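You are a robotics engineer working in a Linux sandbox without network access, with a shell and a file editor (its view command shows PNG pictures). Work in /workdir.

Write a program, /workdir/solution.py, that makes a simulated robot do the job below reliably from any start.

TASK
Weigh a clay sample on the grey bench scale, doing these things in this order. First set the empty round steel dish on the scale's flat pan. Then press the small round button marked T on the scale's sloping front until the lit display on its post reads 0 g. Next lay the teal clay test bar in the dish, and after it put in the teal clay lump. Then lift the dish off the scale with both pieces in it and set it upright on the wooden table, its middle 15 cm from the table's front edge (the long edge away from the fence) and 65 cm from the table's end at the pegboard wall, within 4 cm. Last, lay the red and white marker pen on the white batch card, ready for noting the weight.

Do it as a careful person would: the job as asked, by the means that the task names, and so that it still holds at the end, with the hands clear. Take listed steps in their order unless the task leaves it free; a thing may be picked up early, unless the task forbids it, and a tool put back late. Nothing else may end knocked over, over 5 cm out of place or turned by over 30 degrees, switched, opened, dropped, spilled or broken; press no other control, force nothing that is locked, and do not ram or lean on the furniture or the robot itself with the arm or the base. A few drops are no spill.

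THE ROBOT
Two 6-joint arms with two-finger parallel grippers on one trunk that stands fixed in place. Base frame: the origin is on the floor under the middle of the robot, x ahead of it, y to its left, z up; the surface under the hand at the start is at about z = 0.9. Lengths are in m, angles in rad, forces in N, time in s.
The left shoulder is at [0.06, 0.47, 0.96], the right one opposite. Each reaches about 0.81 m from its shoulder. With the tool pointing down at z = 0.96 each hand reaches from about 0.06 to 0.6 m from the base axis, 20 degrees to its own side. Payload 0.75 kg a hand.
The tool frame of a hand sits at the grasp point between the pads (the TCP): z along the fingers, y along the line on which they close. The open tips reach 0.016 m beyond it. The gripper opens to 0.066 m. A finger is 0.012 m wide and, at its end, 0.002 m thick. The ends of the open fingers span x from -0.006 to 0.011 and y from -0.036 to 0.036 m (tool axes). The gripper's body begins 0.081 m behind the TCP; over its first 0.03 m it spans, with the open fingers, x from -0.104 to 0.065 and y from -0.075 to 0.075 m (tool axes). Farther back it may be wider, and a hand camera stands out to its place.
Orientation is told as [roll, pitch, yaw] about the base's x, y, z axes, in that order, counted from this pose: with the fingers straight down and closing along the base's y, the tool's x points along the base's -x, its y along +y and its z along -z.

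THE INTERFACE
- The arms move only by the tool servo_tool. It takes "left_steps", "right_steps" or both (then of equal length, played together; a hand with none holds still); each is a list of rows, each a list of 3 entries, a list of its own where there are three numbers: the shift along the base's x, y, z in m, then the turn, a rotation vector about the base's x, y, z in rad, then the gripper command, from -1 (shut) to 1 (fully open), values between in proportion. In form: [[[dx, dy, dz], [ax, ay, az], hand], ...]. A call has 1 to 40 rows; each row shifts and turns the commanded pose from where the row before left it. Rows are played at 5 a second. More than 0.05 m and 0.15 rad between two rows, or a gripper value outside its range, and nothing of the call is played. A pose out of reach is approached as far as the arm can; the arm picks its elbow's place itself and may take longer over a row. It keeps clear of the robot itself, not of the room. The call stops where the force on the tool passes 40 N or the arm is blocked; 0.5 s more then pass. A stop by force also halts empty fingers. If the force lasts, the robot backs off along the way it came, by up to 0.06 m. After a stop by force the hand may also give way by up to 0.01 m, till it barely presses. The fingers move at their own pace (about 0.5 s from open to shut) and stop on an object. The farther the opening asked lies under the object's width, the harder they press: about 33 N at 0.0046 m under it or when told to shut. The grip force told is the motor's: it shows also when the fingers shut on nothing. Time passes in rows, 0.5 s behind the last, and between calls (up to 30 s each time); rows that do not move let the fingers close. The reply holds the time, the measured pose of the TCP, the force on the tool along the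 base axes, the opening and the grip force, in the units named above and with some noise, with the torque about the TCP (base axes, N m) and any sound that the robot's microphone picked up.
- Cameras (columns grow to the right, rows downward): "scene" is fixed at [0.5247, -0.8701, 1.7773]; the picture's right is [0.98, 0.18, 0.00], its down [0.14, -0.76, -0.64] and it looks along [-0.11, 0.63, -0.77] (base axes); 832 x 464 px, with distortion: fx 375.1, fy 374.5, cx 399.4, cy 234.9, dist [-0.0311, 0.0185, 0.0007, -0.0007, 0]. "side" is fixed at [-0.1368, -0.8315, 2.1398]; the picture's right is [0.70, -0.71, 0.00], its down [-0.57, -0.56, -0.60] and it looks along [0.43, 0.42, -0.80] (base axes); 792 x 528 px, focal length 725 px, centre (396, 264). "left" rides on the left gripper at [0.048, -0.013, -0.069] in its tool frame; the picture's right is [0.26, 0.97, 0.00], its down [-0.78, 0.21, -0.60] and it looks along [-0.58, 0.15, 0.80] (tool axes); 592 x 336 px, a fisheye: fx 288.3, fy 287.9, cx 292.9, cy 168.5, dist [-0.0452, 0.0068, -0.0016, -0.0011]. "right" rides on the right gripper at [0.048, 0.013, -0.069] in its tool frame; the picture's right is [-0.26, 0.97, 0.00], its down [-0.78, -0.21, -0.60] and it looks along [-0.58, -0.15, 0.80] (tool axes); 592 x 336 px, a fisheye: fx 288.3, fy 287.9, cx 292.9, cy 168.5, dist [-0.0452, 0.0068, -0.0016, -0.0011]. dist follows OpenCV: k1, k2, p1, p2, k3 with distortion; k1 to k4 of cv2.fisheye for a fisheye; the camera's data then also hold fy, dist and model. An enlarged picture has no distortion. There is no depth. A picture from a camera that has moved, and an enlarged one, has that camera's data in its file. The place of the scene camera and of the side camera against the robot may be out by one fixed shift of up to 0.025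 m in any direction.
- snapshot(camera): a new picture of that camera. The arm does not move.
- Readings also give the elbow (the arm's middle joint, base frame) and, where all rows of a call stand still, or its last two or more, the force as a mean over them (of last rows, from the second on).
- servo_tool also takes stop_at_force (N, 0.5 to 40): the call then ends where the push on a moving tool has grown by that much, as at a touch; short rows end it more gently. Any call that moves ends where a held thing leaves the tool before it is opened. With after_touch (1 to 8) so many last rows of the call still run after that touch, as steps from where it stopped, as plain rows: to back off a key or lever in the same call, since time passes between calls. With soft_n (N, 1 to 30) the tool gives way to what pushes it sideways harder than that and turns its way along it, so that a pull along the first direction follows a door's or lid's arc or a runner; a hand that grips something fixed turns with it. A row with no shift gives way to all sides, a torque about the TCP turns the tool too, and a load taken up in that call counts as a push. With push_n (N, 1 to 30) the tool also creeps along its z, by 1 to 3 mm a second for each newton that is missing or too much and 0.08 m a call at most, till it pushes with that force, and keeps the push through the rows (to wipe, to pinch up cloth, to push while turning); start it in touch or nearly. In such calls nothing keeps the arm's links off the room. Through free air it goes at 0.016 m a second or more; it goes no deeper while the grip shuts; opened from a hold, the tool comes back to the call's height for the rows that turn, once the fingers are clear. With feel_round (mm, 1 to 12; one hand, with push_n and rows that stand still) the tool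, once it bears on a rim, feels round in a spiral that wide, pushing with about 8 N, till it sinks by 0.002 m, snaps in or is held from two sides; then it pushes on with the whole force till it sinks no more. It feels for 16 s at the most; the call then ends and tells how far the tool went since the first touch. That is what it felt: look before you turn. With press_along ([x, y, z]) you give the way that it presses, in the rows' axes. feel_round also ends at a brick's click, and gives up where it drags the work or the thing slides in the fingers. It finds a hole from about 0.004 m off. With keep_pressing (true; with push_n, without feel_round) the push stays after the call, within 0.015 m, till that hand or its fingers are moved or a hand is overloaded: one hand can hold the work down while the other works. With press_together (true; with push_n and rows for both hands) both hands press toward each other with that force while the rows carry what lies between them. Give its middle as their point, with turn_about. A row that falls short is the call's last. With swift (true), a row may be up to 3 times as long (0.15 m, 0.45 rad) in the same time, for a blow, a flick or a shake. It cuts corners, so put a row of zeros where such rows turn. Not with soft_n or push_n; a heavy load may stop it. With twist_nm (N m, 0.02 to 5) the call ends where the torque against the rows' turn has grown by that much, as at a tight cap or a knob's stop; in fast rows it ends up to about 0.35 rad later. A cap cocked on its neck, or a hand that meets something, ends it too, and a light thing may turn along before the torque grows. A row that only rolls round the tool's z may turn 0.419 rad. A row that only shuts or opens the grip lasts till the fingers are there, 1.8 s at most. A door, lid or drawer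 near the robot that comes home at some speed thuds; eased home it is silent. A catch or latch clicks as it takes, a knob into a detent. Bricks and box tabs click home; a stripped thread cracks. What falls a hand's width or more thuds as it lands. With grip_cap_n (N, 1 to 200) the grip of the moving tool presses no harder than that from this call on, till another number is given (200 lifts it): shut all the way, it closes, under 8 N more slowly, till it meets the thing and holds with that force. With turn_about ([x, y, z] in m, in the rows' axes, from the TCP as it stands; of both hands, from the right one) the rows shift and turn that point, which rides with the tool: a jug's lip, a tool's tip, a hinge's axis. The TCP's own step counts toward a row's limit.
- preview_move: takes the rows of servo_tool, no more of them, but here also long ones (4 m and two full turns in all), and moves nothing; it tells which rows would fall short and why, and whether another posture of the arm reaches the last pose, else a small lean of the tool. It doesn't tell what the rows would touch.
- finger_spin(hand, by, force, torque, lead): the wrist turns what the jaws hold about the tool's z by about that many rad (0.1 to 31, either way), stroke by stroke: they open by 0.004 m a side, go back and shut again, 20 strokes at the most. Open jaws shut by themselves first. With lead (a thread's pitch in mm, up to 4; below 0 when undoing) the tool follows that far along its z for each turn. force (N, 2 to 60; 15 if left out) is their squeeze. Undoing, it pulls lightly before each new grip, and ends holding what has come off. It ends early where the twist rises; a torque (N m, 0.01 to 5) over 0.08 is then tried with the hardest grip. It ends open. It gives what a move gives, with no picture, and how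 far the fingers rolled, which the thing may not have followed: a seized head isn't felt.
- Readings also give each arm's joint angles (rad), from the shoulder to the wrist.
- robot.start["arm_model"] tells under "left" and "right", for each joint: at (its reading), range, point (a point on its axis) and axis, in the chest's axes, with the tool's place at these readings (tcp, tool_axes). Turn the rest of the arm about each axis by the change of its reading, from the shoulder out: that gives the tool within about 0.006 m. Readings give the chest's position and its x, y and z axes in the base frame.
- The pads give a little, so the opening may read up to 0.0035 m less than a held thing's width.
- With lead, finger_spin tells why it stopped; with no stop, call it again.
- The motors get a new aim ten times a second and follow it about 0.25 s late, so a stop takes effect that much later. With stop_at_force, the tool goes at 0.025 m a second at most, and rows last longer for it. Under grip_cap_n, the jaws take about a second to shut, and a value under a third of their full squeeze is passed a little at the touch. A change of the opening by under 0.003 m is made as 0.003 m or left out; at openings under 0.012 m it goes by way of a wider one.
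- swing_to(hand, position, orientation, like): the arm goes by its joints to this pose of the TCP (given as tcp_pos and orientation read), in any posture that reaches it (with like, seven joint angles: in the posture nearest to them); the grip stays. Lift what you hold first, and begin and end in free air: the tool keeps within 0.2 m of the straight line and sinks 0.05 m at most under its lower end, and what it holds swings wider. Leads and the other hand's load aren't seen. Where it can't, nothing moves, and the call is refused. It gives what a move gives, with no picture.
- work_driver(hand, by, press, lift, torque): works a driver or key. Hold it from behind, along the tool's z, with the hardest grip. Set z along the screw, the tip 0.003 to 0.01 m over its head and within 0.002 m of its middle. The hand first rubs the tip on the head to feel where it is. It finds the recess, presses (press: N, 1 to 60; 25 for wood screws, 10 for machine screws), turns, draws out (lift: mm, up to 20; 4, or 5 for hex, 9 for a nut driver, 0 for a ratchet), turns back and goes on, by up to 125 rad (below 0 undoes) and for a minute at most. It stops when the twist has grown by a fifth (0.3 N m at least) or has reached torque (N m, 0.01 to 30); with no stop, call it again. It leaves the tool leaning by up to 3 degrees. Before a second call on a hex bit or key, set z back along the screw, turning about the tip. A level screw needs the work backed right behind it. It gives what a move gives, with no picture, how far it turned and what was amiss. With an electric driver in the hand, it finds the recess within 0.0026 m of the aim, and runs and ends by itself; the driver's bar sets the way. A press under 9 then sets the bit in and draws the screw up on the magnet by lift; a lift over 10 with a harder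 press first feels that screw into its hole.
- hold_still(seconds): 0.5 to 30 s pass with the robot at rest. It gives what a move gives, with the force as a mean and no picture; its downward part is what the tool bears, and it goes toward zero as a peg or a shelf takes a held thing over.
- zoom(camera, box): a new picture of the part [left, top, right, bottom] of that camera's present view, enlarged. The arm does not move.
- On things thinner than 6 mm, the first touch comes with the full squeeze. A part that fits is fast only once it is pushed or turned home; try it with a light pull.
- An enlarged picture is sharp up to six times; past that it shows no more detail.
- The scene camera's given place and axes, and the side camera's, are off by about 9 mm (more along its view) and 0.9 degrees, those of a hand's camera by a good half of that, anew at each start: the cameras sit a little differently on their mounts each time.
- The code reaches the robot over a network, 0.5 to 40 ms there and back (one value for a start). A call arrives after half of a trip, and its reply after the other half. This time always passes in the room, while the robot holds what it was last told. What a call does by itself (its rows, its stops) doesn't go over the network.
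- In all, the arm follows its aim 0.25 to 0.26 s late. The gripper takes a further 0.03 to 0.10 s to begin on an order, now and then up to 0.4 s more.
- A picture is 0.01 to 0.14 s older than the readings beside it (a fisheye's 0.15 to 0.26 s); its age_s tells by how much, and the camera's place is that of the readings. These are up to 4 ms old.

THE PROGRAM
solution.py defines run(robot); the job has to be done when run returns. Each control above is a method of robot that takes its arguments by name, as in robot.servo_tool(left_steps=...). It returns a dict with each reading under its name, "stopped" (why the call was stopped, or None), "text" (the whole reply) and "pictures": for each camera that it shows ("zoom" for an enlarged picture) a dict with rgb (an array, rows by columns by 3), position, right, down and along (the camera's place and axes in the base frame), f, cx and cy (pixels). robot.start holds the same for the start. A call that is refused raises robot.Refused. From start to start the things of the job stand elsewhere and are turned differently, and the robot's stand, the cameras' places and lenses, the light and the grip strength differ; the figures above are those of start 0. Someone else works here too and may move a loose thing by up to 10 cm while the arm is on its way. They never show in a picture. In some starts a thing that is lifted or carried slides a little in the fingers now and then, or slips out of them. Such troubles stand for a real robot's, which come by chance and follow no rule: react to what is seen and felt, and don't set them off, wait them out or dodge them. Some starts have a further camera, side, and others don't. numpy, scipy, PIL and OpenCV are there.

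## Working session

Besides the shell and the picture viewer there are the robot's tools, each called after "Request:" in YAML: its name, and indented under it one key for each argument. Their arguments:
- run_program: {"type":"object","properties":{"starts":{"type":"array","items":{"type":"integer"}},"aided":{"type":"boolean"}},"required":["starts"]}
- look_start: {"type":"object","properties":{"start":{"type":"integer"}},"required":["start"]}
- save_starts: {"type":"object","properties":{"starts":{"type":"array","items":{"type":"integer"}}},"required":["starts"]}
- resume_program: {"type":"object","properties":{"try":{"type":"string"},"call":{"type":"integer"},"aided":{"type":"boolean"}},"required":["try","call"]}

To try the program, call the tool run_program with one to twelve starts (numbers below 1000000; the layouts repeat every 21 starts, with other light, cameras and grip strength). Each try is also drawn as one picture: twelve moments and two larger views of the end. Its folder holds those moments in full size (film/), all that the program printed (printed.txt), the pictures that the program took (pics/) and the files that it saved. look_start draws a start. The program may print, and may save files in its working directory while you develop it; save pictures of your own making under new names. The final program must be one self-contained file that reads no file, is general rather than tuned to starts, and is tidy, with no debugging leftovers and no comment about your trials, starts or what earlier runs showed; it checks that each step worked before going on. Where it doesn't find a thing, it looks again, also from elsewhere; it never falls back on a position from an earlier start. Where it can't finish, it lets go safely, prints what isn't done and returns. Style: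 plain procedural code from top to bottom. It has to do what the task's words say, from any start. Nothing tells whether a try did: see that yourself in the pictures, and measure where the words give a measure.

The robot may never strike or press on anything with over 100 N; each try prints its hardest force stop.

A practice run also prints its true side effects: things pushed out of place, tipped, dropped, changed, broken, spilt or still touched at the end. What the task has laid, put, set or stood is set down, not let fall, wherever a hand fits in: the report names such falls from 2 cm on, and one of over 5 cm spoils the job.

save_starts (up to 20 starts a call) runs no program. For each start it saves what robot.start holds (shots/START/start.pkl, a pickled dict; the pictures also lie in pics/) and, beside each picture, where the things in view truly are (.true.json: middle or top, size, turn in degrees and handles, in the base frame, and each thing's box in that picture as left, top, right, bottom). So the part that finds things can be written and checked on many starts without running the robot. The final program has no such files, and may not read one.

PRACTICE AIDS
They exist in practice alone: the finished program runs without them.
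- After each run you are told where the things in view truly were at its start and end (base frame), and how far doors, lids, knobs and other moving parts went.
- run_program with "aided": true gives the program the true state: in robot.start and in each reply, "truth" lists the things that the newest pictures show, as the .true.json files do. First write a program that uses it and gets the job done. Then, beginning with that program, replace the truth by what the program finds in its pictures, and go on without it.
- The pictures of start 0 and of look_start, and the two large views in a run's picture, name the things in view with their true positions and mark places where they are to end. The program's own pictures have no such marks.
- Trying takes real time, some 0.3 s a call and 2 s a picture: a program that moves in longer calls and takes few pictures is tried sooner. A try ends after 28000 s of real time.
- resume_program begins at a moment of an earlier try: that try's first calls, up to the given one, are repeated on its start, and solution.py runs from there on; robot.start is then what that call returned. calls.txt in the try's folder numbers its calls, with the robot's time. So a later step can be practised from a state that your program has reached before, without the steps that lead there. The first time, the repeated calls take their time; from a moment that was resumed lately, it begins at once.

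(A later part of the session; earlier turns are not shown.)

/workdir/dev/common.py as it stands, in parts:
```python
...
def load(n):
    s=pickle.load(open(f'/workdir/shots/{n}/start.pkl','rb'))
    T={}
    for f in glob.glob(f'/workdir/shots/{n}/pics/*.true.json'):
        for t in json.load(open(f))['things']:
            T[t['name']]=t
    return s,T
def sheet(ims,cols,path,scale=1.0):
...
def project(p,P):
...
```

View /workdir/view/a.png

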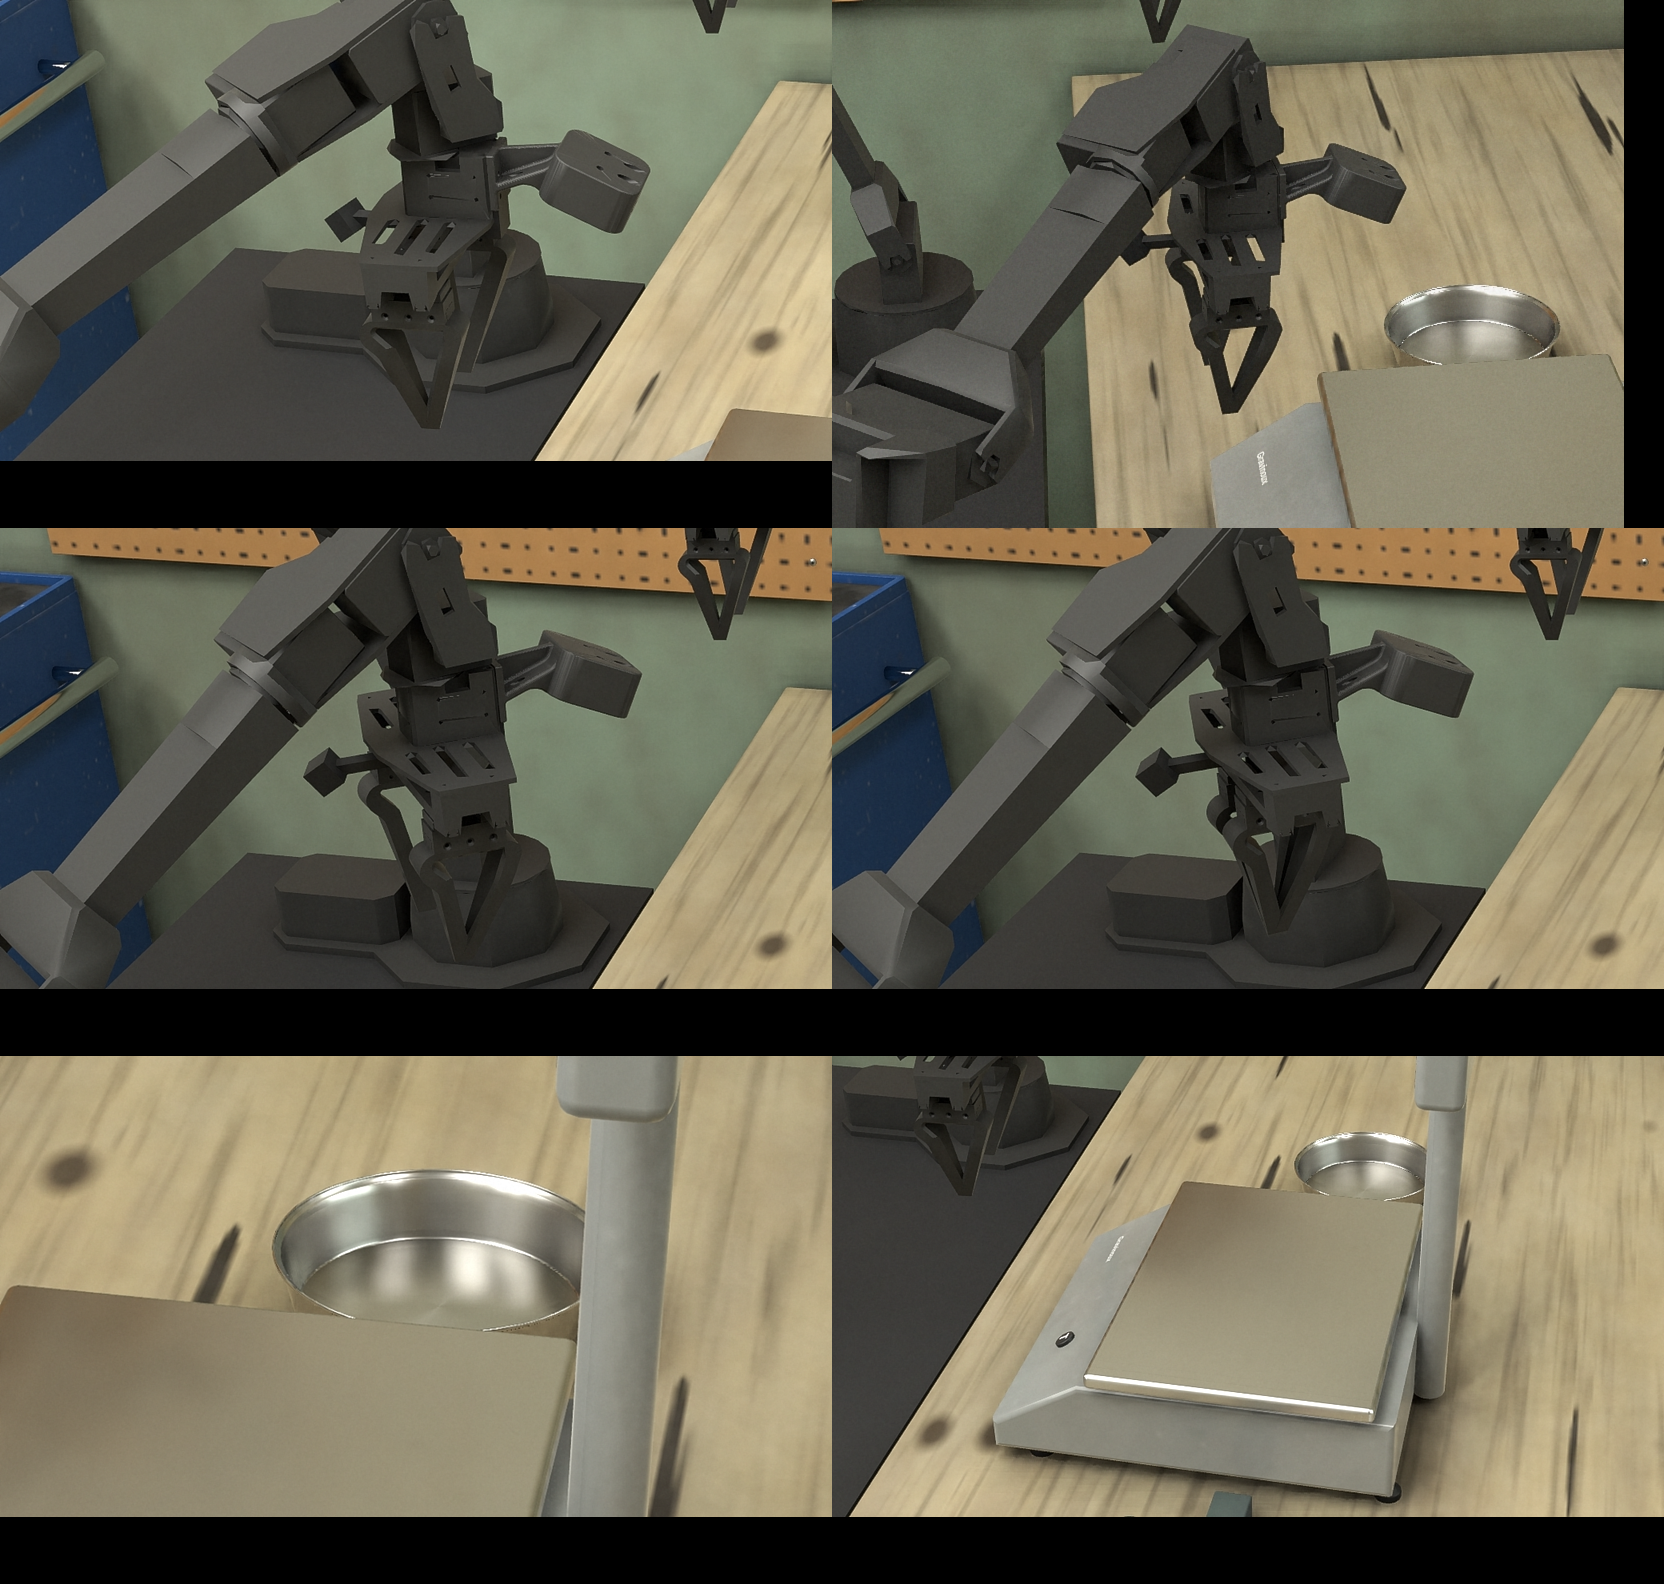

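View /workdir/view/b.png

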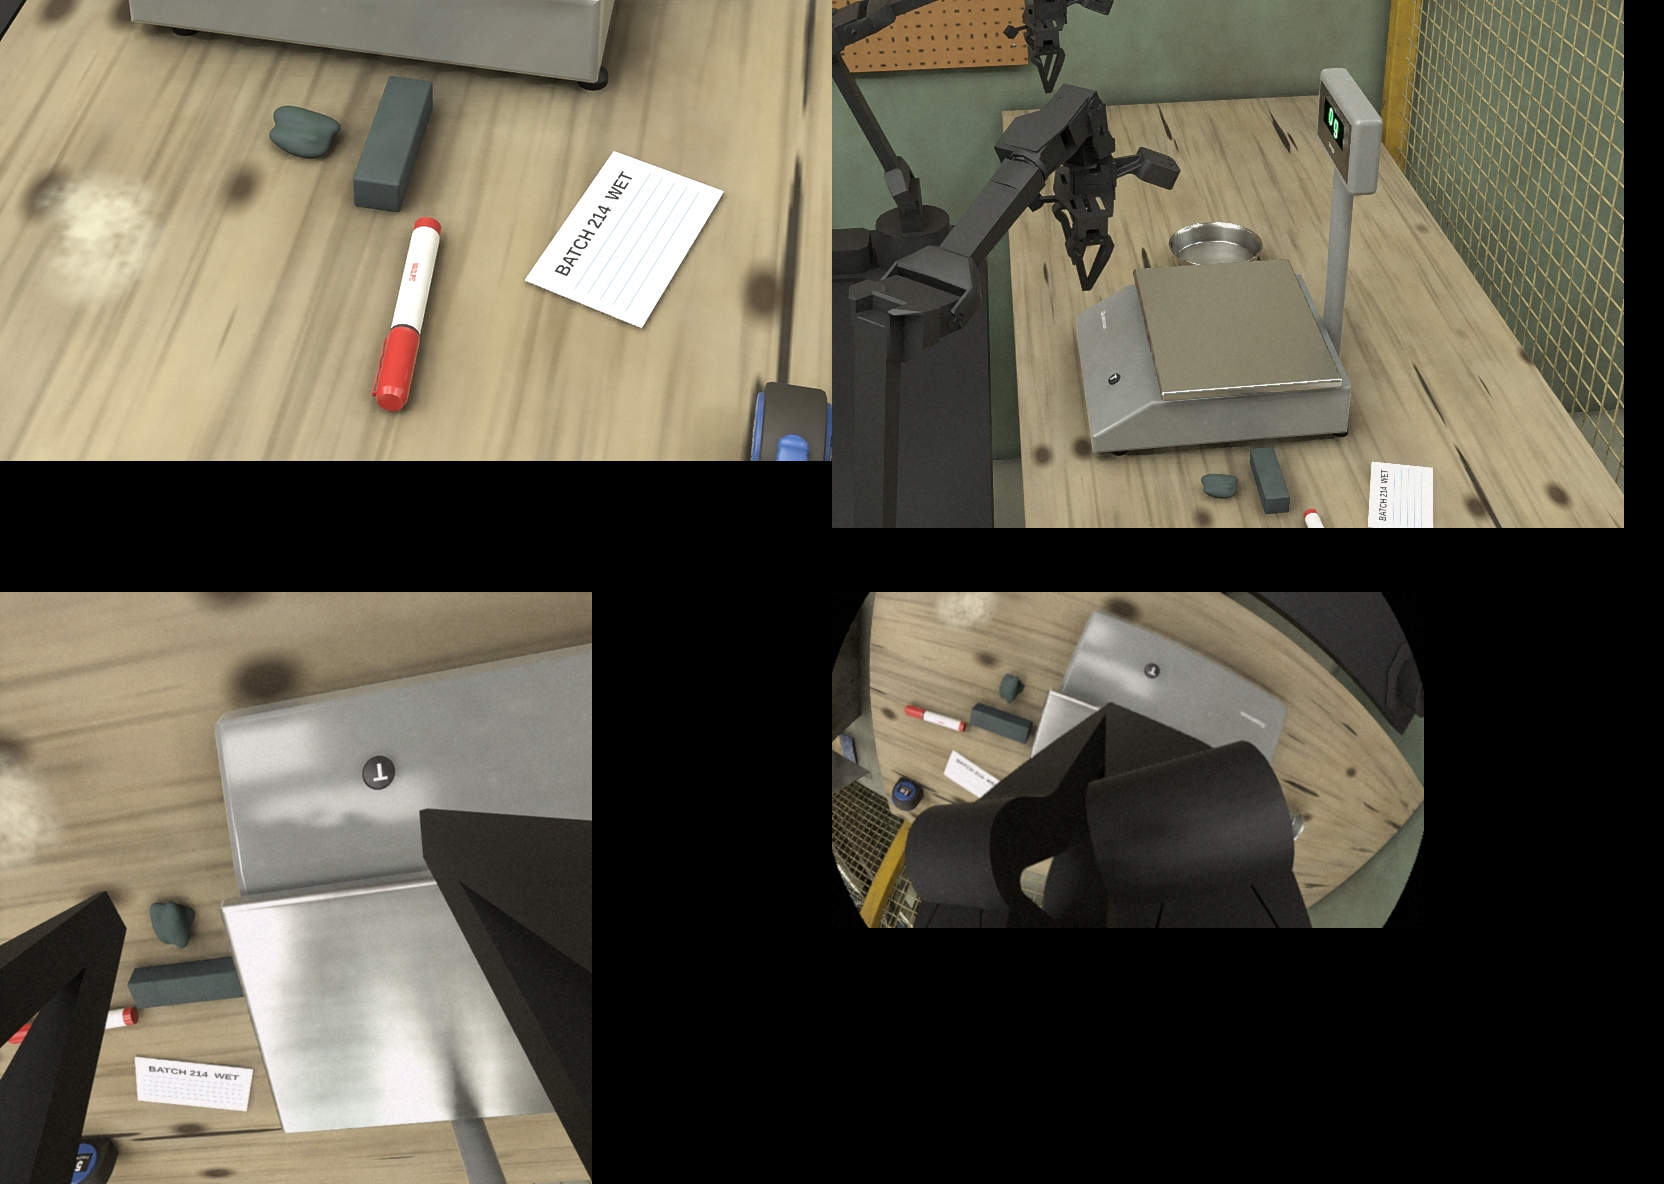

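```bash
cd /workdir/dev; cat > kin.py <<'E'
import numpy as np
from scipy.spatial.transform import Rotation as Rot
SIGN={'left':np.array([-1,1,1,-1,1,-1.]),'right':np.ones(6)}
SH={'left':np.array([0.06,0.47,0.96]),'right':np.array([0.06,-0.47,0.96])}
L1,BEND,L2,L3=0.3059,0.1974,0.300,0.200
LO=np.array([-3.054,-1.815,0.035,-3.054,-1.832,-3.054]); HI=np.array([3.054,1.221,3.106,3.054,2.199,3.054])
DOWN=np.diag([-1.,1,-1])
def Rz(a): c,s=np.cos(a),np.sin(a); return np.array([[c,-s,0],[s,c,0],[0,0,1]])
def Ry(a): c,s=np.cos(a),np.sin(a); return np.array([[c,0,s],[0,1,0],[-s,0,c]])
def Rx(a): c,s=np.cos(a),np.sin(a); return np.array([[1,0,0],[0,c,-s],[0,s,c]])
def fk(h,q):
    A=Rz(q[0]); e=SH[h]+A@Ry(q[1]+BEND)@[0,0,L1]; F=A@Ry(q[1]+q[2]); w=e+F[:,2]*L2
    R=F@Rz(q[3])@Ry(q[4])@Rz(q[5]); return w+R[:,2]*L3,R
def ik(h,p,R):
    w=p-R[:,2]*L3-SH[h]; r=np.hypot(w[0],w[1]); d=np.linalg.norm(w)
    if d>L1+L2-0.002: return None
    q1=np.arctan2(w[1],w[0]); a=np.arctan2(r,w[2])
    up=a-np.arccos((L1**2+d*d-L2**2)/(2*L1*d)); fo=a+np.arccos((L2**2+d*d-L1**2)/(2*L2*d))
    M=(Rz(q1)@Ry(fo)).T@R
    q=np.array([q1,up-BEND,fo-up+BEND,np.arctan2(M[1,2],M[0,2]),np.arccos(M[2,2]),np.arctan2(M[2,1],-M[2,0])])
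    return q if np.all(q>LO) and np.all(q<HI) else None
def pose(r,h):
    return np.array(r[h+'_tcp_pos']),Rot.from_euler('xyz',r[h+'_orientation']).as_matrix()@DOWN
def joints(r,h): return np.array(r[h+'_joint angles'])[[0,1,3,4,5,6]]*SIGN[h]
E
cat > t5.py <<'E'
from common import *
from kin import *
for n in range(0,6):
    s,T=load(n)
    for h in ['left','right']:
        p,R=pose(s,h); q=joints(s,h); p2,R2=fk(h,q); c=s['pictures'][h]
        C=np.stack([c['right'],c['down'],c['along']],1)
        print(n,h,np.round((p-p2)*1000,1),np.round(np.degrees(Rot.from_matrix(R@R2.T).as_rotvec()),2),np.round(R.T@(c['position']-p),4),np.round((R.T@C).T.ravel(),3))
E
python3 t5.py
cat kin.py > /workdir/solution.py; cat >> /workdir/solution.py <<'E'
import pickle
def run(robot):
    s=robot.start; log=[('start',s)]
    T={t['name']:t for t in s['truth']}
    pan=np.array(T['bench scale pan']['top'])
    cmd={h:pose(s,h) for h in SH}
    def go(h,p,R,g=1):
        q0=ik(h,*cmd[h]); q1=ik(h,p,R)
        if q1 is None: print('no ik',p); return None
        path=[fk(h,q0+(q1-q0)*u) for u in np.linspace(0,1,20)]
        d=sum(np.linalg.norm(a[0]-b[0]) for a,b in zip(path,path[1:])); an=sum(Rot.from_matrix(a[1]@b[1].T).magnitude() for a,b in zip(path,path[1:]))
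        n=int(max(d/0.025,an/0.08,2))+1
        rows=[]; pp,RR=cmd[h]
        for u in (1-np.cos(np.linspace(0,np.pi,n+1)[1:]))/2:
            a,A=fk(h,q0+(q1-q0)*u)
            rows.append([(a-pp).tolist(),Rot.from_matrix(A@RR.T).as_rotvec().tolist(),g]); pp,RR=a,A
        for i in range(0,len(rows),40): r=robot.servo_tool(**{h+'_steps':rows[i:i+40]})
        cmd[h]=(p,R)
        a,A=pose(r,h)
        r2=robot.hold_still(seconds=0.6); b,B=pose(r2,h)
        print(h,np.round(p,3),r['stopped'],'err',np.round((a-p)*1000,1),np.round(np.degrees(Rot.from_matrix(A@R.T).as_rotvec()),1),'later',np.round((b-p)*1000,1),'dq',np.round(np.degrees(joints(r2,h)-q1),1),'F',r[h+'_force'],r2[h+'_force'],[v for k,v in r.items() if 'reach' in k])
        return r2
    def tool(az,tilt,roll): return Rz(az)@Ry(-np.radians(tilt))@DOWN@Rz(np.radians(roll))
    rng=np.random.default_rng(1)
    for h,sg in (('right',-1),('left',1)):
        for k in range(22):
            while True:
                p=np.array([rng.uniform(0.3,0.78),pan[1]+sg*rng.uniform(0.3,0.5),rng.uniform(1.03,1.12)])
                az=np.arctan2(*(p-SH[h])[1::-1])+rng.uniform(-.5,.5)
                R=tool(az,rng.uniform(-5,45),rng.uniform(-90,90))
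                if k==0: p=np.array([0.36,pan[1]+sg*0.4,1.16]); R=tool(0,0,0)
                if ik(h,p,R) is not None: break
            r=go(h,p,R)
            r=robot.snapshot(camera=h); log.append((h,r,r2 if False else None,p,R,robot.hold_still(seconds=0.5)))
        go(h,np.array([0.2,sg*0.6,1.15]),tool(0,0,0))
    for cam in ('scene','side'):
        log.append((cam,robot.snapshot(camera=cam)))
        H,W=s['pictures'][cam]['rgb'].shape[:2]
        for i in range(3):
            for j in range(3):
                log.append(('zoom'+cam,robot.zoom(camera=cam,box=[int(W*(0.2+0.2*i)),int(H*0.3*j),int(W*(0.6+0.2*i)),int(H*(0.3*j+0.4))])))
    pickle.dump(log,open('out.pkl','wb'))
E
```

```text
0 left [-0.6 -0.   0.2] [-0.    0.03  0.  ] [ 0.0468 -0.0125 -0.0696] [ 0.256  0.967 -0.    -0.776  0.205 -0.597 -0.577  0.153  0.802]
0 right [-0.8 -0.3  0.3] [-0.05 -0.08  0.06] [ 0.0472  0.0139 -0.0689] [-0.257  0.966  0.001 -0.776 -0.206 -0.596 -0.576 -0.154  0.803]
1 left [ 0.   0.2 -0.2] [-0.    0.03  0.06] [ 0.0492 -0.0129 -0.0697] [ 0.256  0.967 -0.    -0.775  0.205 -0.598 -0.578  0.153  0.802]
1 right [-0.1  0.   0.2] [ 0.06  0.01 -0.04] [ 0.0482  0.0113 -0.0685] [-0.257  0.966  0.    -0.775 -0.206 -0.598 -0.578 -0.154  0.801]
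2 left [-0.2  0.1  0.1] [0.01 0.03 0.07] [ 0.0487 -0.0124 -0.0694] [ 0.255  0.967  0.001 -0.775  0.205 -0.597 -0.578  0.152  0.802]
2 right [-0.9 -0.8  0.4] [-0.04 -0.06  0.  ] [ 0.0485  0.0121 -0.0688] [-0.256  0.967  0.001 -0.776 -0.205 -0.596 -0.576 -0.153  0.803]
3 left [-0.3  0.  -0.1] [ 0.   -0.08  0.02] [ 0.047  -0.0134 -0.0696] [ 0.256  0.967 -0.001 -0.776  0.205 -0.597 -0.577  0.153  0.802]
3 right [-0.7 -0.3  0.3] [-0.06 -0.02  0.  ] [ 0.0467  0.013  -0.0685] [-0.256  0.967 -0.001 -0.776 -0.206 -0.597 -0.577 -0.152  0.803]
4 left [ 0.1 -0.1  0.1] [ 0.02 -0.05  0.07] [ 0.0466 -0.0125 -0.0696] [ 0.256  0.967  0.001 -0.776  0.206 -0.596 -0.576  0.152  0.803]
4 right [-0.3 -0.5  0.5] [ 0.11 -0.04 -0.06] [ 0.0472  0.014  -0.0689] [-0.255  0.967  0.002 -0.776 -0.203 -0.597 -0.577 -0.154  0.802]
5 left [-0.3  0.3 -0.2] [-0.    0.03 -0.02] [ 0.0465 -0.0136 -0.0696] [ 0.257  0.966 -0.001 -0.775  0.205 -0.598 -0.577  0.155  0.802]
5 right [-0.1 -0.8  0.4] [ 0.01 -0.06 -0.11] [ 0.0467  0.0135 -0.0691] [-0.255  0.967 -0.    -0.776 -0.205 -0.597 -0.577 -0.152  0.802]
```

Request:
run_program:
  starts: [2]
  aided: true

```text
start 2: the program ran to its end; ended at 258 s after 200 calls; force stops 0; side effects: none; picture: runs/004_start2/film.png
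truly, at the start (base frame, m): steel parts dish middle [0.551, 0.144, 0.921], turned -172.0 degrees; bench scale pan top [0.51, -0.218, 1.005], turned -90.0 degrees; bench scale tare button middle [0.346, -0.278, 0.964], slid to -0.0 (shut 0.0, open 0.002); clay test bar middle [0.574, -0.45, 0.912], turned 168.0 degrees; clay lump middle [0.37, -0.484, 0.909], turned -175.0 degrees; side table top [0.585, 0.03, 0.9], turned -90.0 degrees; marker pen middle [0.41, -0.57, 0.909], turned -178.0 degrees; batch card middle [0.726, -0.532, 0.901], turned 44.0 degrees; bench scale middle [0.49, -0.218, 1.11], turned -90.0 degrees
truly, at the end (base frame, m): steel parts dish middle [0.551, 0.144, 0.921], turned -172.0 degrees; bench scale pan top [0.51, -0.218, 1.005], turned -90.0 degrees; bench scale tare button middle [0.346, -0.278, 0.964], slid to -0.0 (shut 0.0, open 0.002); clay test bar middle [0.574, -0.45, 0.912], turned 168.0 degrees; clay lump middle [0.37, -0.484, 0.909], turned -175.0 degrees; side table top [0.585, 0.03, 0.9], turned -90.0 degrees; marker pen middle [0.41, -0.57, 0.909], turned -178.0 degrees; batch card middle [0.726, -0.532, 0.901], turned 44.0 degrees
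truly, parts that move: bench scale tare button slides from 0 (shut) to 2 (open) mm: -0 at the start, -0 to -0 on the way, -0 at the end
.9  0.9 -0.4] later [  4.5  -1.7 -14.4] dq [ 0.2  1.7  0.1  0.  -0.6  0.5] F [17.3, -11.3, 5.2] [16.3, -11.8, 5.5] []
left [0.331 0.092 1.049] None err [  1.8  -1.5 -12.9] [1.8 0.8 0.3] later [  1.5  -1.4 -13. ] dq [-0.4  1.7 -0.2  1.4 -0.1 -1.3] F [12.7, -10.9, 3.4] [11.8, -11.6, 2.7] []
left [0.43  0.197 1.102] None err [-2.5 -1.3 -3.6] [-0.2  1.2  0. ] later [-2.3 -1.3 -3.3] dq [ 0.1  0.4  0.  -0.7  0.4 -0.1] F [-17.1, 11.3, -12.8] [-15.9, 9.5, -11.8] []
left [0.394 0.131 1.074] None err [  2.8  -1.9 -14.8] [ 1.   1.1 -0.3] later [  2.6  -1.8 -14.9] dq [ 0.1  1.6  0.4 -0.2 -0.5  0.4] F [16.6, -14.2, 7.4] [14.1, -12.8, 7.3] []
left [0.402 0.238 1.055] None err [  0.4  -3.3 -10. ] [ 1.5  1.  -0.2] later [  0.3  -3.1 -10.1] dq [-0.6  1.6 -0.3  0.7  0.4 -0.4] F [11.4, -9.0, 4.0] [10.5, -8.8, 3.0] []
left [0.384 0.179 1.064] None err [-1.1  3.3 -4.2] [ 1.1  0.  -0. ] later [-0.8  2.8 -4.2] dq [-0.1  0.2  0.5  0.7  0.3 -0.1] F [-10.6, 11.2, -8.6] [-9.9, 10.7, -8.5] []
left [0.377 0.17  1.07 ] None err [-2.   2.2 -3.3] [0.1 0.5 0.1] later [-1.9  2.  -3. ] dq [ 0.2 -0.3  0.9 -0.3 -0.2  0.1] F [-11.6, 11.3, -10.3] [-10.9, 10.7, -7.9] []
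left [0.398 0.153 1.079] None err [-1.9 -0.6 -3.2] [0.3 1.  0.2] later [-1.7 -0.7 -3. ] dq [ 0.1  0.4 -0.  -0.5  0.4  0.1] F [-16.3, 15.8, -12.0] [-13.7, 11.6, -7.5] []
left [0.632 0.249 1.062] None err [-4.4 -1.9 -7.4] [-0.   1.4 -0.8] later [-4.1 -1.7 -7.2] dq [-0.  -0.1  1.2 -0.9 -0.   0.7] F [-22.0, 10.7, -8.0] [-20.5, 10.2, -7.0] []
left [0.395 0.177 1.065] None err [  3.   -2.3 -14.3] [ 1.9  1.1 -0. ] later [  2.6  -2.  -13.9] dq [-0.3  2.1 -0.3  0.7  0.3 -0.3] F [17.1, -13.6, 6.4] [14.6, -13.4, 5.7] []
left [0.529 0.21  1.065] None err [-2.4 -2.7 -5.1] [0.9 0.4 0.1] later [-2.1 -2.7 -4.9] dq [-0.6  0.5  0.2  0.7  0.2 -0.5] F [-23.4, 14.0, -12.5] [-22.5, 12.6, -11.7] []
left [0.493 0.152 1.118] None err [  4.5  -1.3 -21.1] [2.1 1.7 0.7] later [  4.6  -1.9 -20.7] dq [-0.3  2.3 -0.2  1.   0.3 -0.7] F [22.5, -13.4, 10.8] [19.8, -11.6, 9.1] []
left [0.344 0.124 1.119] None err [  3.   -4.  -11.7] [2.3 0.8 0.5] later [  2.5  -4.2 -12. ] dq [-0.5  2.3 -1.   1.   1.3 -1. ] F [9.3, -13.9, 7.2] [9.3, -13.4, 7.2] []
left [0.425 0.16  1.078] None err [-2.5  0.8 -3.7] [0.  0.3 0.3] later [-2.3  0.8 -3.5] dq [-0.  -0.4  1.3 -0.2 -0.7 -0.2] F [-17.6, 13.6, -11.3] [-15.9, 12.0, -9.8] []
left [0.2  0.6  1.15] None err [3.4 2.6 0.4] [-0.5 -0.3 -0.2] later [3.2 2.5 0.2] dq [ 0.4  0.9 -0.6 -0.6 -0.1  0.5] F [7.9, 5.8, 8.8] [7.9, 5.4, 7.2] []
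```

```bash
cd /workdir; head -30 runs/004_start2/printed.txt | cut -c1-210; cd dev; python3 -c "
from common import *
log=pickle.load(open('/workdir/runs/004_start2/out.pkl','rb'))
ims=[l[1]['pictures'][l[0]]['rgb'] for l in log if l[0] in('left','right')]
sheet(ims[:9]+ims[22:28],3,'/workdir/view/a.png')
"
```

```text
right [ 0.36  -0.618  1.16 ] None err [-1.7  1.  -0.7] [0.7 0.4 0.2] later [-1.5  0.8 -0.6] dq [-0.3  0.1  0.1  0.5  0.6 -0.3] F [-10.1, 7.5, -8.9] [-9.3, 6.0, -8.0] []
right [ 0.458 -0.676  1.057] None err [-3.1  2.4 -2.2] [0.8 0.5 0.3] later [-2.9  2.2 -2.1] dq [-0.1 -0.1  0.5  0.5  0.3 -0.4] F [-14.5, 8.6, -6.7] [-14.8, 6.7, -6.3] []
right [ 0.398 -0.57   1.098] None err [ 2.1 -2.6 -5.8] [-0.3  1.7  0. ] later [ 2.  -2.5 -5.9] dq [ 0.   1.5 -0.7 -0.5  0.7 -0.2] F [13.2, -4.7, 8.3] [12.7, -3.3, 7.1] []
right [ 0.548 -0.541  1.086] None err [-4.  -1.4 -5.7] [ 0.   0.8 -0.4] later [-3.5 -1.2 -5.4] dq [-0.1 -0.3  1.2 -0.2 -0.3  0.1] F [-15.6, 1.8, -7.1] [-15.3, 2.7, -5.6] []
right [ 0.319 -0.624  1.071] None err [ 2.4 -0.5 -3.5] [-0.1  1.   0.1] later [ 2.2 -0.8 -3.5] dq [ 0.4  1.1 -0.2 -0.6  0.   0.3] F [8.1, -3.3, 3.7] [6.1, -4.2, 2.0] []
right [ 0.585 -0.57   1.106] None err [-1.5 -1.2 -4.1] [ 0.1  0.5 -0.4] later [-1.3 -1.1 -4. ] dq [-0.1 -0.1  1.  -0.  -0.3  0. ] F [-17.9, 2.3, -8.2] [-17.9, 3.7, -9.8] []
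right [ 0.371 -0.682  1.091] None err [ 4.6 -2.7 -8. ] [0.5 0.6 0.1] later [ 3.8 -2.2 -8.1] dq [-0.   1.4 -0.2  0.  -0.4 -0.2] F [13.7, -7.9, 5.6] [13.0, -8.3, 5.1] []
right [ 0.392 -0.534  1.107] None err [ 0.9 -2.4 -5.1] [1.  1.  0.4] later [ 0.8 -2.1 -5.3] dq [-0.9  1.3 -0.3  1.   0.9 -1.3] F [7.9, -6.8, 5.5] [7.7, -6.6, 5.8] []
right [ 0.432 -0.519  1.088] None err [-5.  -0.1 -3.1] [0.9 1.2 0.2] later [-4.7 -0.1 -2.7] dq [-0.6 -0.   0.   1.   1.5 -0.8] F [-10.8, 0.8, -7.0] [-10.6, 1.4, -6.2] []
right [ 0.403 -0.646  1.102] None err [-1.3  1.1 -2.2] [1.1 0.1 0.4] later [-1.3  0.8 -2. ] dq [-0.5  0.1  0.3  0.8  0.1 -0.7] F [-14.0, 8.3, -10.4] [-12.1, 7.6, -10.1] []
right [ 0.351 -0.645  1.064] None err [ 1.  -0.6 -3.6] [1.1 0.9 0.5] later [ 0.6 -0.5 -4. ] dq [-0.5  1.2 -0.5  0.7  0.8 -0.9] F [10.2, -5.8, 6.3] [9.8, -6.9, 5.7] []
right [ 0.635 -0.544  1.064] None err [-1.9 -2.2 -6.7] [0.1 0.7 0.1] later [-1.7 -1.9 -6.4] dq [-0.4  0.1  0.8  0.4 -0.3 -0.6] F [-24.1, 2.5, -8.9] [-22.1, 2.0, -10.6] []
right [ 0.582 -0.686  1.095] None err [ 2.2 -0.1 -7.4] [0.8 0.4 0. ] later [ 2.2 -0.4 -7.2] dq [-0.2  1.1 -0.5  0.7  0.2 -0. ] F [-8.6, 4.6, -5.1] [-17.8, 7.5, -9.7] []
right [ 0.353 -0.559  1.056] None err [ 1.1 -2.6 -3.7] [0.4 0.9 0.2] later [ 0.9 -2.5 -4. ] dq [-0.5  1.  -0.3  0.2  0.3 -0.7] F [11.9, -4.1, 6.7] [11.9, -5.0, 5.8] []
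right [ 0.543 -0.675  1.057] None err [-2.8  2.  -5.7] [1.2 1.3 0.1] later [-2.6  1.8 -5.5] dq [-0.2  0.6 -0.2  0.6  1.3 -0.1] F [-17.2, 9.0, -8.2] [-16.3, 7.9, -7.3] []
right [ 0.39  -0.596  1.051] None err [ 1.3 -2.3 -5.9] [0.2 1.1 0. ] later [ 1.2 -2.1 -6. ] dq [-0.1  1.2 -0.3 -0.2  0.1 -0.1] F [13.4, -5.4, 5.5] [11.2, -6.2, 3.5] []
right [ 0.397 -0.716  1.098] None err [-2.7  2.1 -3.3] [ 1.2  0.1 -0. ] later [-2.7  1.7 -3. ] dq [-0.4 -0.1  0.4  1.   0.4 -1. ] F [-10.3, 8.1, -5.8] [-9.9, 7.6, -6.8] []
right [ 0.483 -0.619  1.032] None err [-1.3 -1.5 -3. ] [0.9 0.8 0.2] later [-1.4 -1.4 -3.3] dq [-0.7  0.5 -0.4  2.1  0.9 -2.1] F [6.7, -4.2, 5.6] [6.1, -3.7, 4.1] []
right [ 0.474 -0.67   1.032] None err [-2.6  2.1 -3.4] [0.4 0.1 0.3] later [-2.5  1.9 -3.1] dq [-0.  -0.3  1.   0.3 -0.4 -0.4] F [-14.6, 8.0, -7.3] [-12.3, 6.2, -6.5] []
right [ 0.361 -0.563  1.081] None err [ 1.  -2.7 -2.2] [0.1 0.7 0.1] later [ 1.  -2.2 -2.5] dq [-0.6  0.7 -0.3  0.6  0.1 -1. ] F [11.2, -4.2, 6.4] [10.9, -3.1, 6.4] []
right [ 0.336 -0.711  1.079] None err [-1.8  0.8 -1.5] [ 0.3 -0.  -0. ] later [-1.9  0.5 -1.3] dq [-0.3 -0.1  0.4  0.4  0.  -0.4] F [-7.9, 8.5, -7.6] [-6.2, 7.3, -7.3] []
right [ 0.316 -0.555  1.091] None err [ 1.7 -1.9 -2.1] [-0.4  0.6  0.1] later [ 1.4 -1.8 -2.2] dq [ 0.1  0.8 -0.2 -0.5 -0.1 -0.1] F [10.6, -4.4, 4.7] [10.2, -3.0, 3.3] []
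right [ 0.2  -0.6   1.15] None err [ 1.3 -2.2 -3.2] [ 1.5  0.6 -0.2] later [ 1.3 -2.1 -2.8] dq [-0.9  1.2 -0.2  0.7  0.5 -0.6] F [2.3, 0.0, -8.2] [2.3, -0.8, -7.2] []
left [0.36  0.182 1.16 ] None err [ 0.7 -0.  -2.5] [ 0.7 -0.2 -0.2] later [ 0.6 -0.3 -2.3] dq [-0.3  0.3  0.1  0.6 -0.   0.3] F [-16.2, 16.1, -18.4] [-15.2, 15.2, -16.9] []
left [0.322 0.117 1.047] None err [  2.6  -1.6 -12. ] [0.9 1.9 0.3] later [  2.4  -1.5 -12.1] dq [ 0.5  2.  -0.5 -1.   0.5  0.4] F [11.4, -14.8, 6.1] [10.0, -13.1, 4.9] []
left [0.357 0.154 1.038] None err [-3.3  0.6 -3.6] [ 0.6 -0.  -0.3] later [-3.2  0.5 -3.4] dq [-0.5 -0.1  0.9  0.5 -0.4 -0.1] F [-5.3, 5.4, -3.6] [-5.7, 5.4, -2.6] []
left [0.438 0.102 1.097] None err [-3.6 -0.2 -5.5] [ 1.5  0.6 -0.3] later [-3.  -0.4 -4.8] dq [-0.5  0.6 -0.2  0.7  1.  -0.1] F [-15.4, 15.1, -9.4] [-13.9, 15.0, -9.5] []
left [0.506 0.219 1.044] None err [-0.6 -1.8 -5.1] [ 1.   0.3 -0.1] later [-0.6 -1.8 -5. ] dq [-0.5  0.8 -0.4  0.7  0.3 -0.1] F [-27.5, 15.4, -13.8] [-24.7, 14.7, -11.4] []
left [0.404 0.165 1.072] None err [  1.6  -1.5 -14.6] [2.4 1.4 0.1] later [  1.3  -1.3 -14.3] dq [-0.3  2.2 -0.6  0.8  0.9 -0.3] F [16.9, -14.5, 7.8] [15.3, -14.4, 8.1] []
left [0.363 0.159 1.061] None err [  2.   -0.3 -12.2] [2.  1.3 0.9] later [  1.6  -0.2 -12.3] dq [-0.1  1.9 -0.5  0.5  0.9 -0.8] F [12.5, -13.9, 6.2] [12.0, -13.0, 4.4] []
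```

View /workdir/view/a.png

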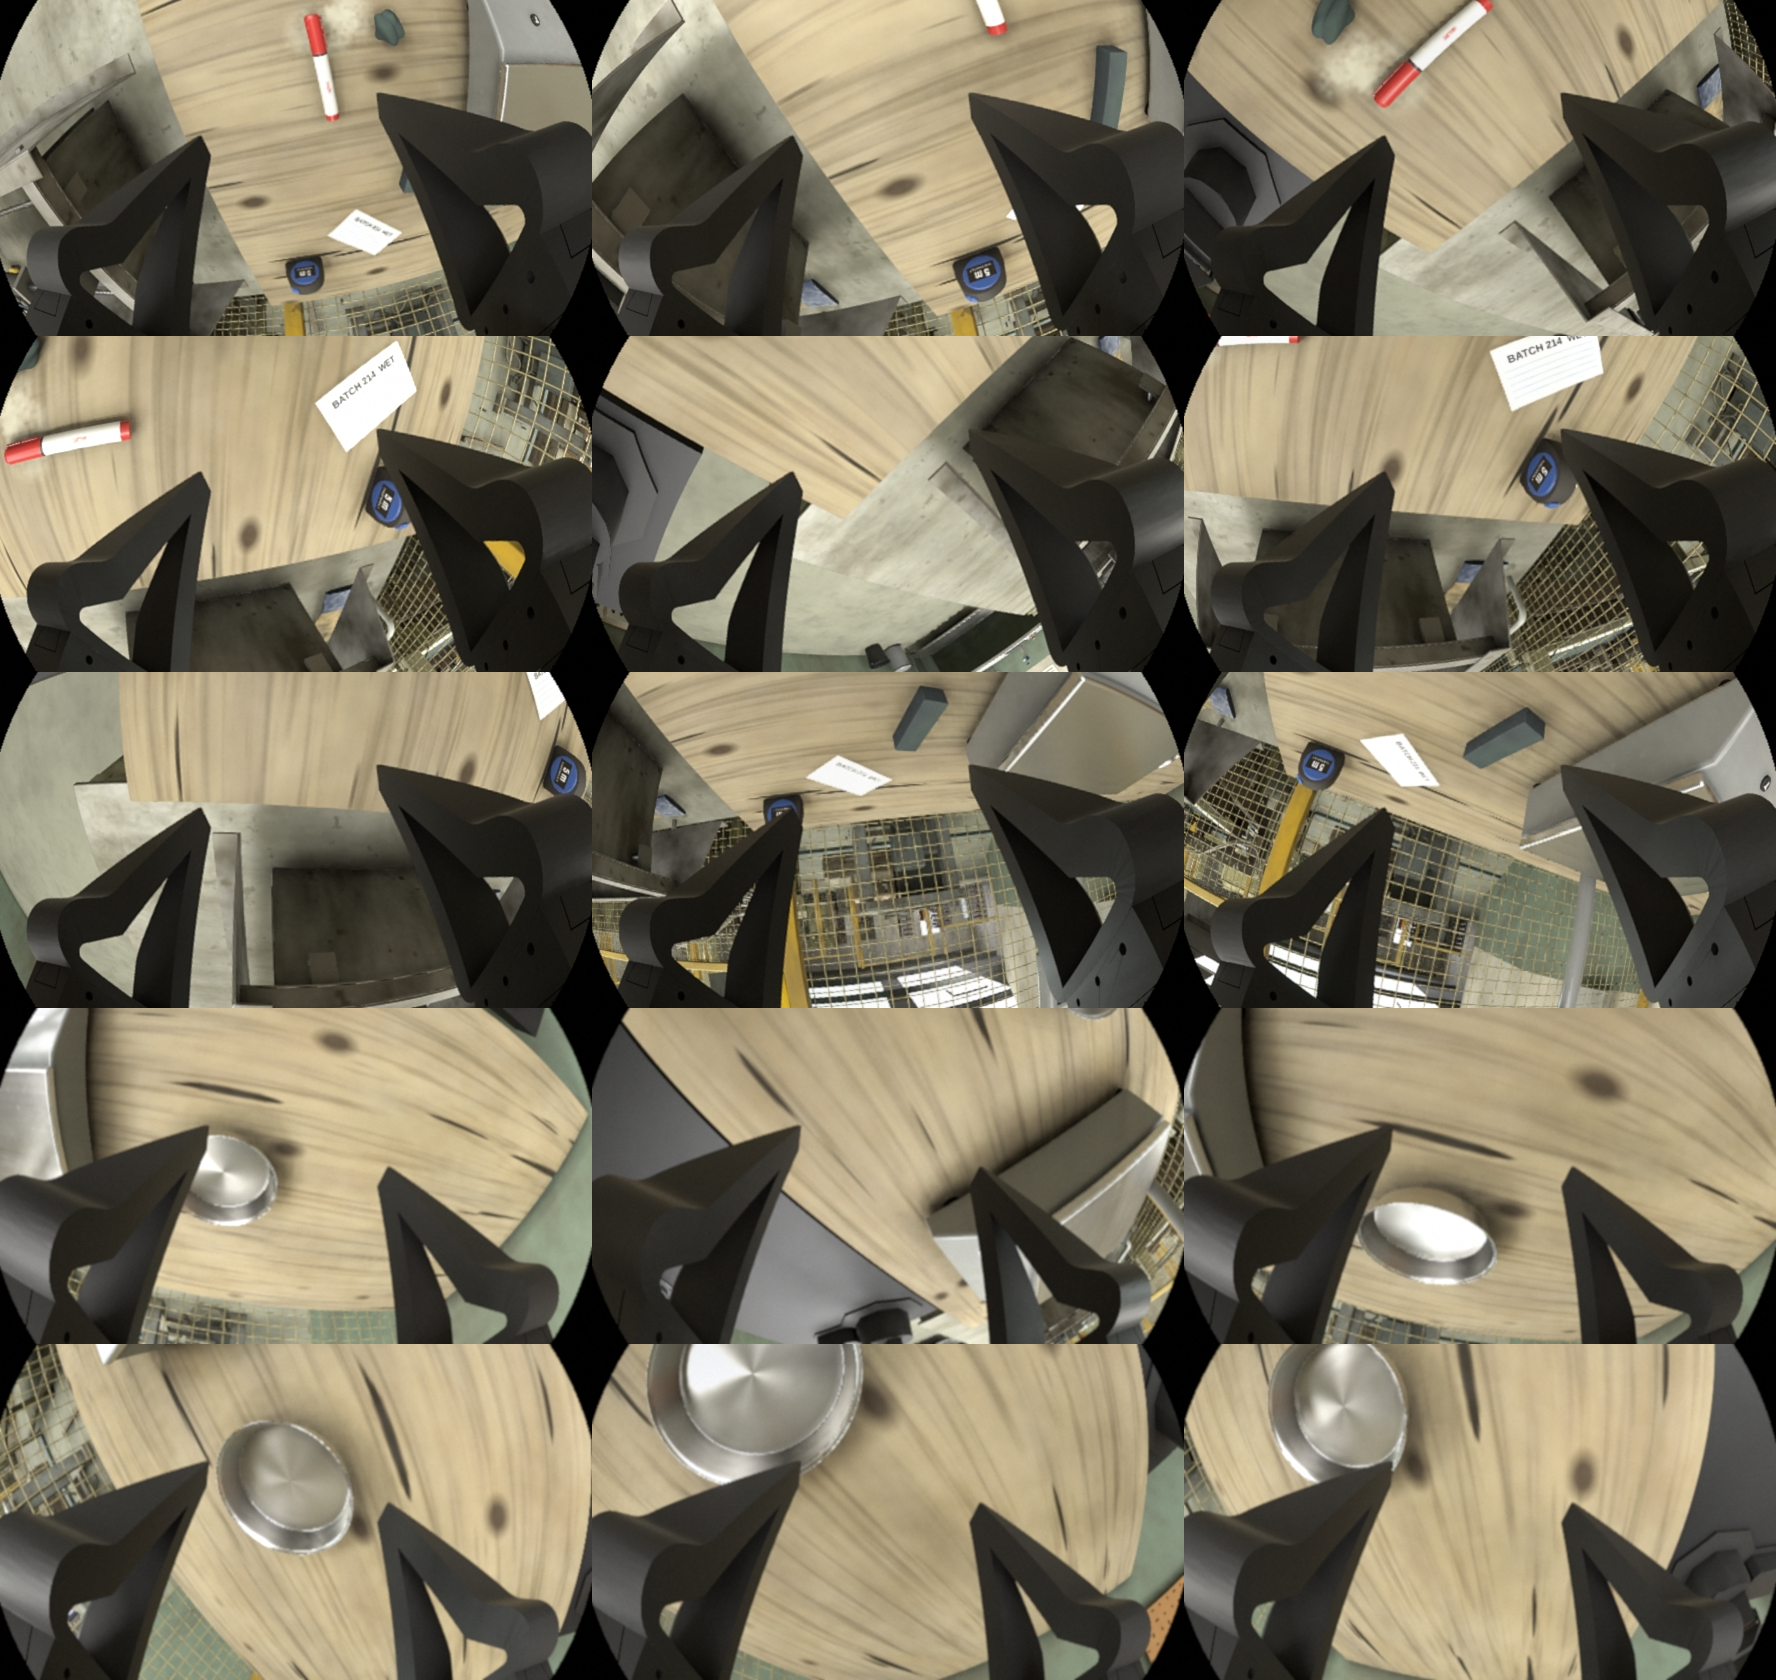

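```bash
cd /workdir/dev; cat >> common.py <<'E'
def ortho(p,x0,x1,y0,y1,res,z=0.9):
    X,Y=np.meshgrid(np.arange(x0,x1,res),np.arange(y0,y1,res),indexing='ij')
    P=np.stack([X,Y,np.full_like(X,z)],-1); uv=(project(p,P)-0.5*0).astype(np.float32)
    ok=((P-p['position'])@p['along']>0.01)
    uv[~ok]=-10
    return cv2.remap(p['rgb'],uv[...,0],uv[...,1],cv2.INTER_LINEAR)
E
python3 -c "
from common import *
log=pickle.load(open('/workdir/runs/004_start2/out.pkl','rb'))
ims=[]
for cam in ['scene','side']:
    p=[l[1]['pictures'][cam] for l in log if l[0]==cam][0]
    o=ortho(p,0.15,1.0,-0.85,0.9,0.001); 
    for l in log:
        if l[0]=='zoom'+cam:
            z=ortho(l[1]['pictures']['zoom'],0.15,1.0,-0.85,0.9,0.001); m=cv2.erode((z.sum(2)>0).astype(np.uint8),np.ones((5,5)))>0; o[m]=z[m]
    ims.append(o)
sheet(ims,1,'/workdir/view/a.png',0.9)
"
```

```text
(no output)
```

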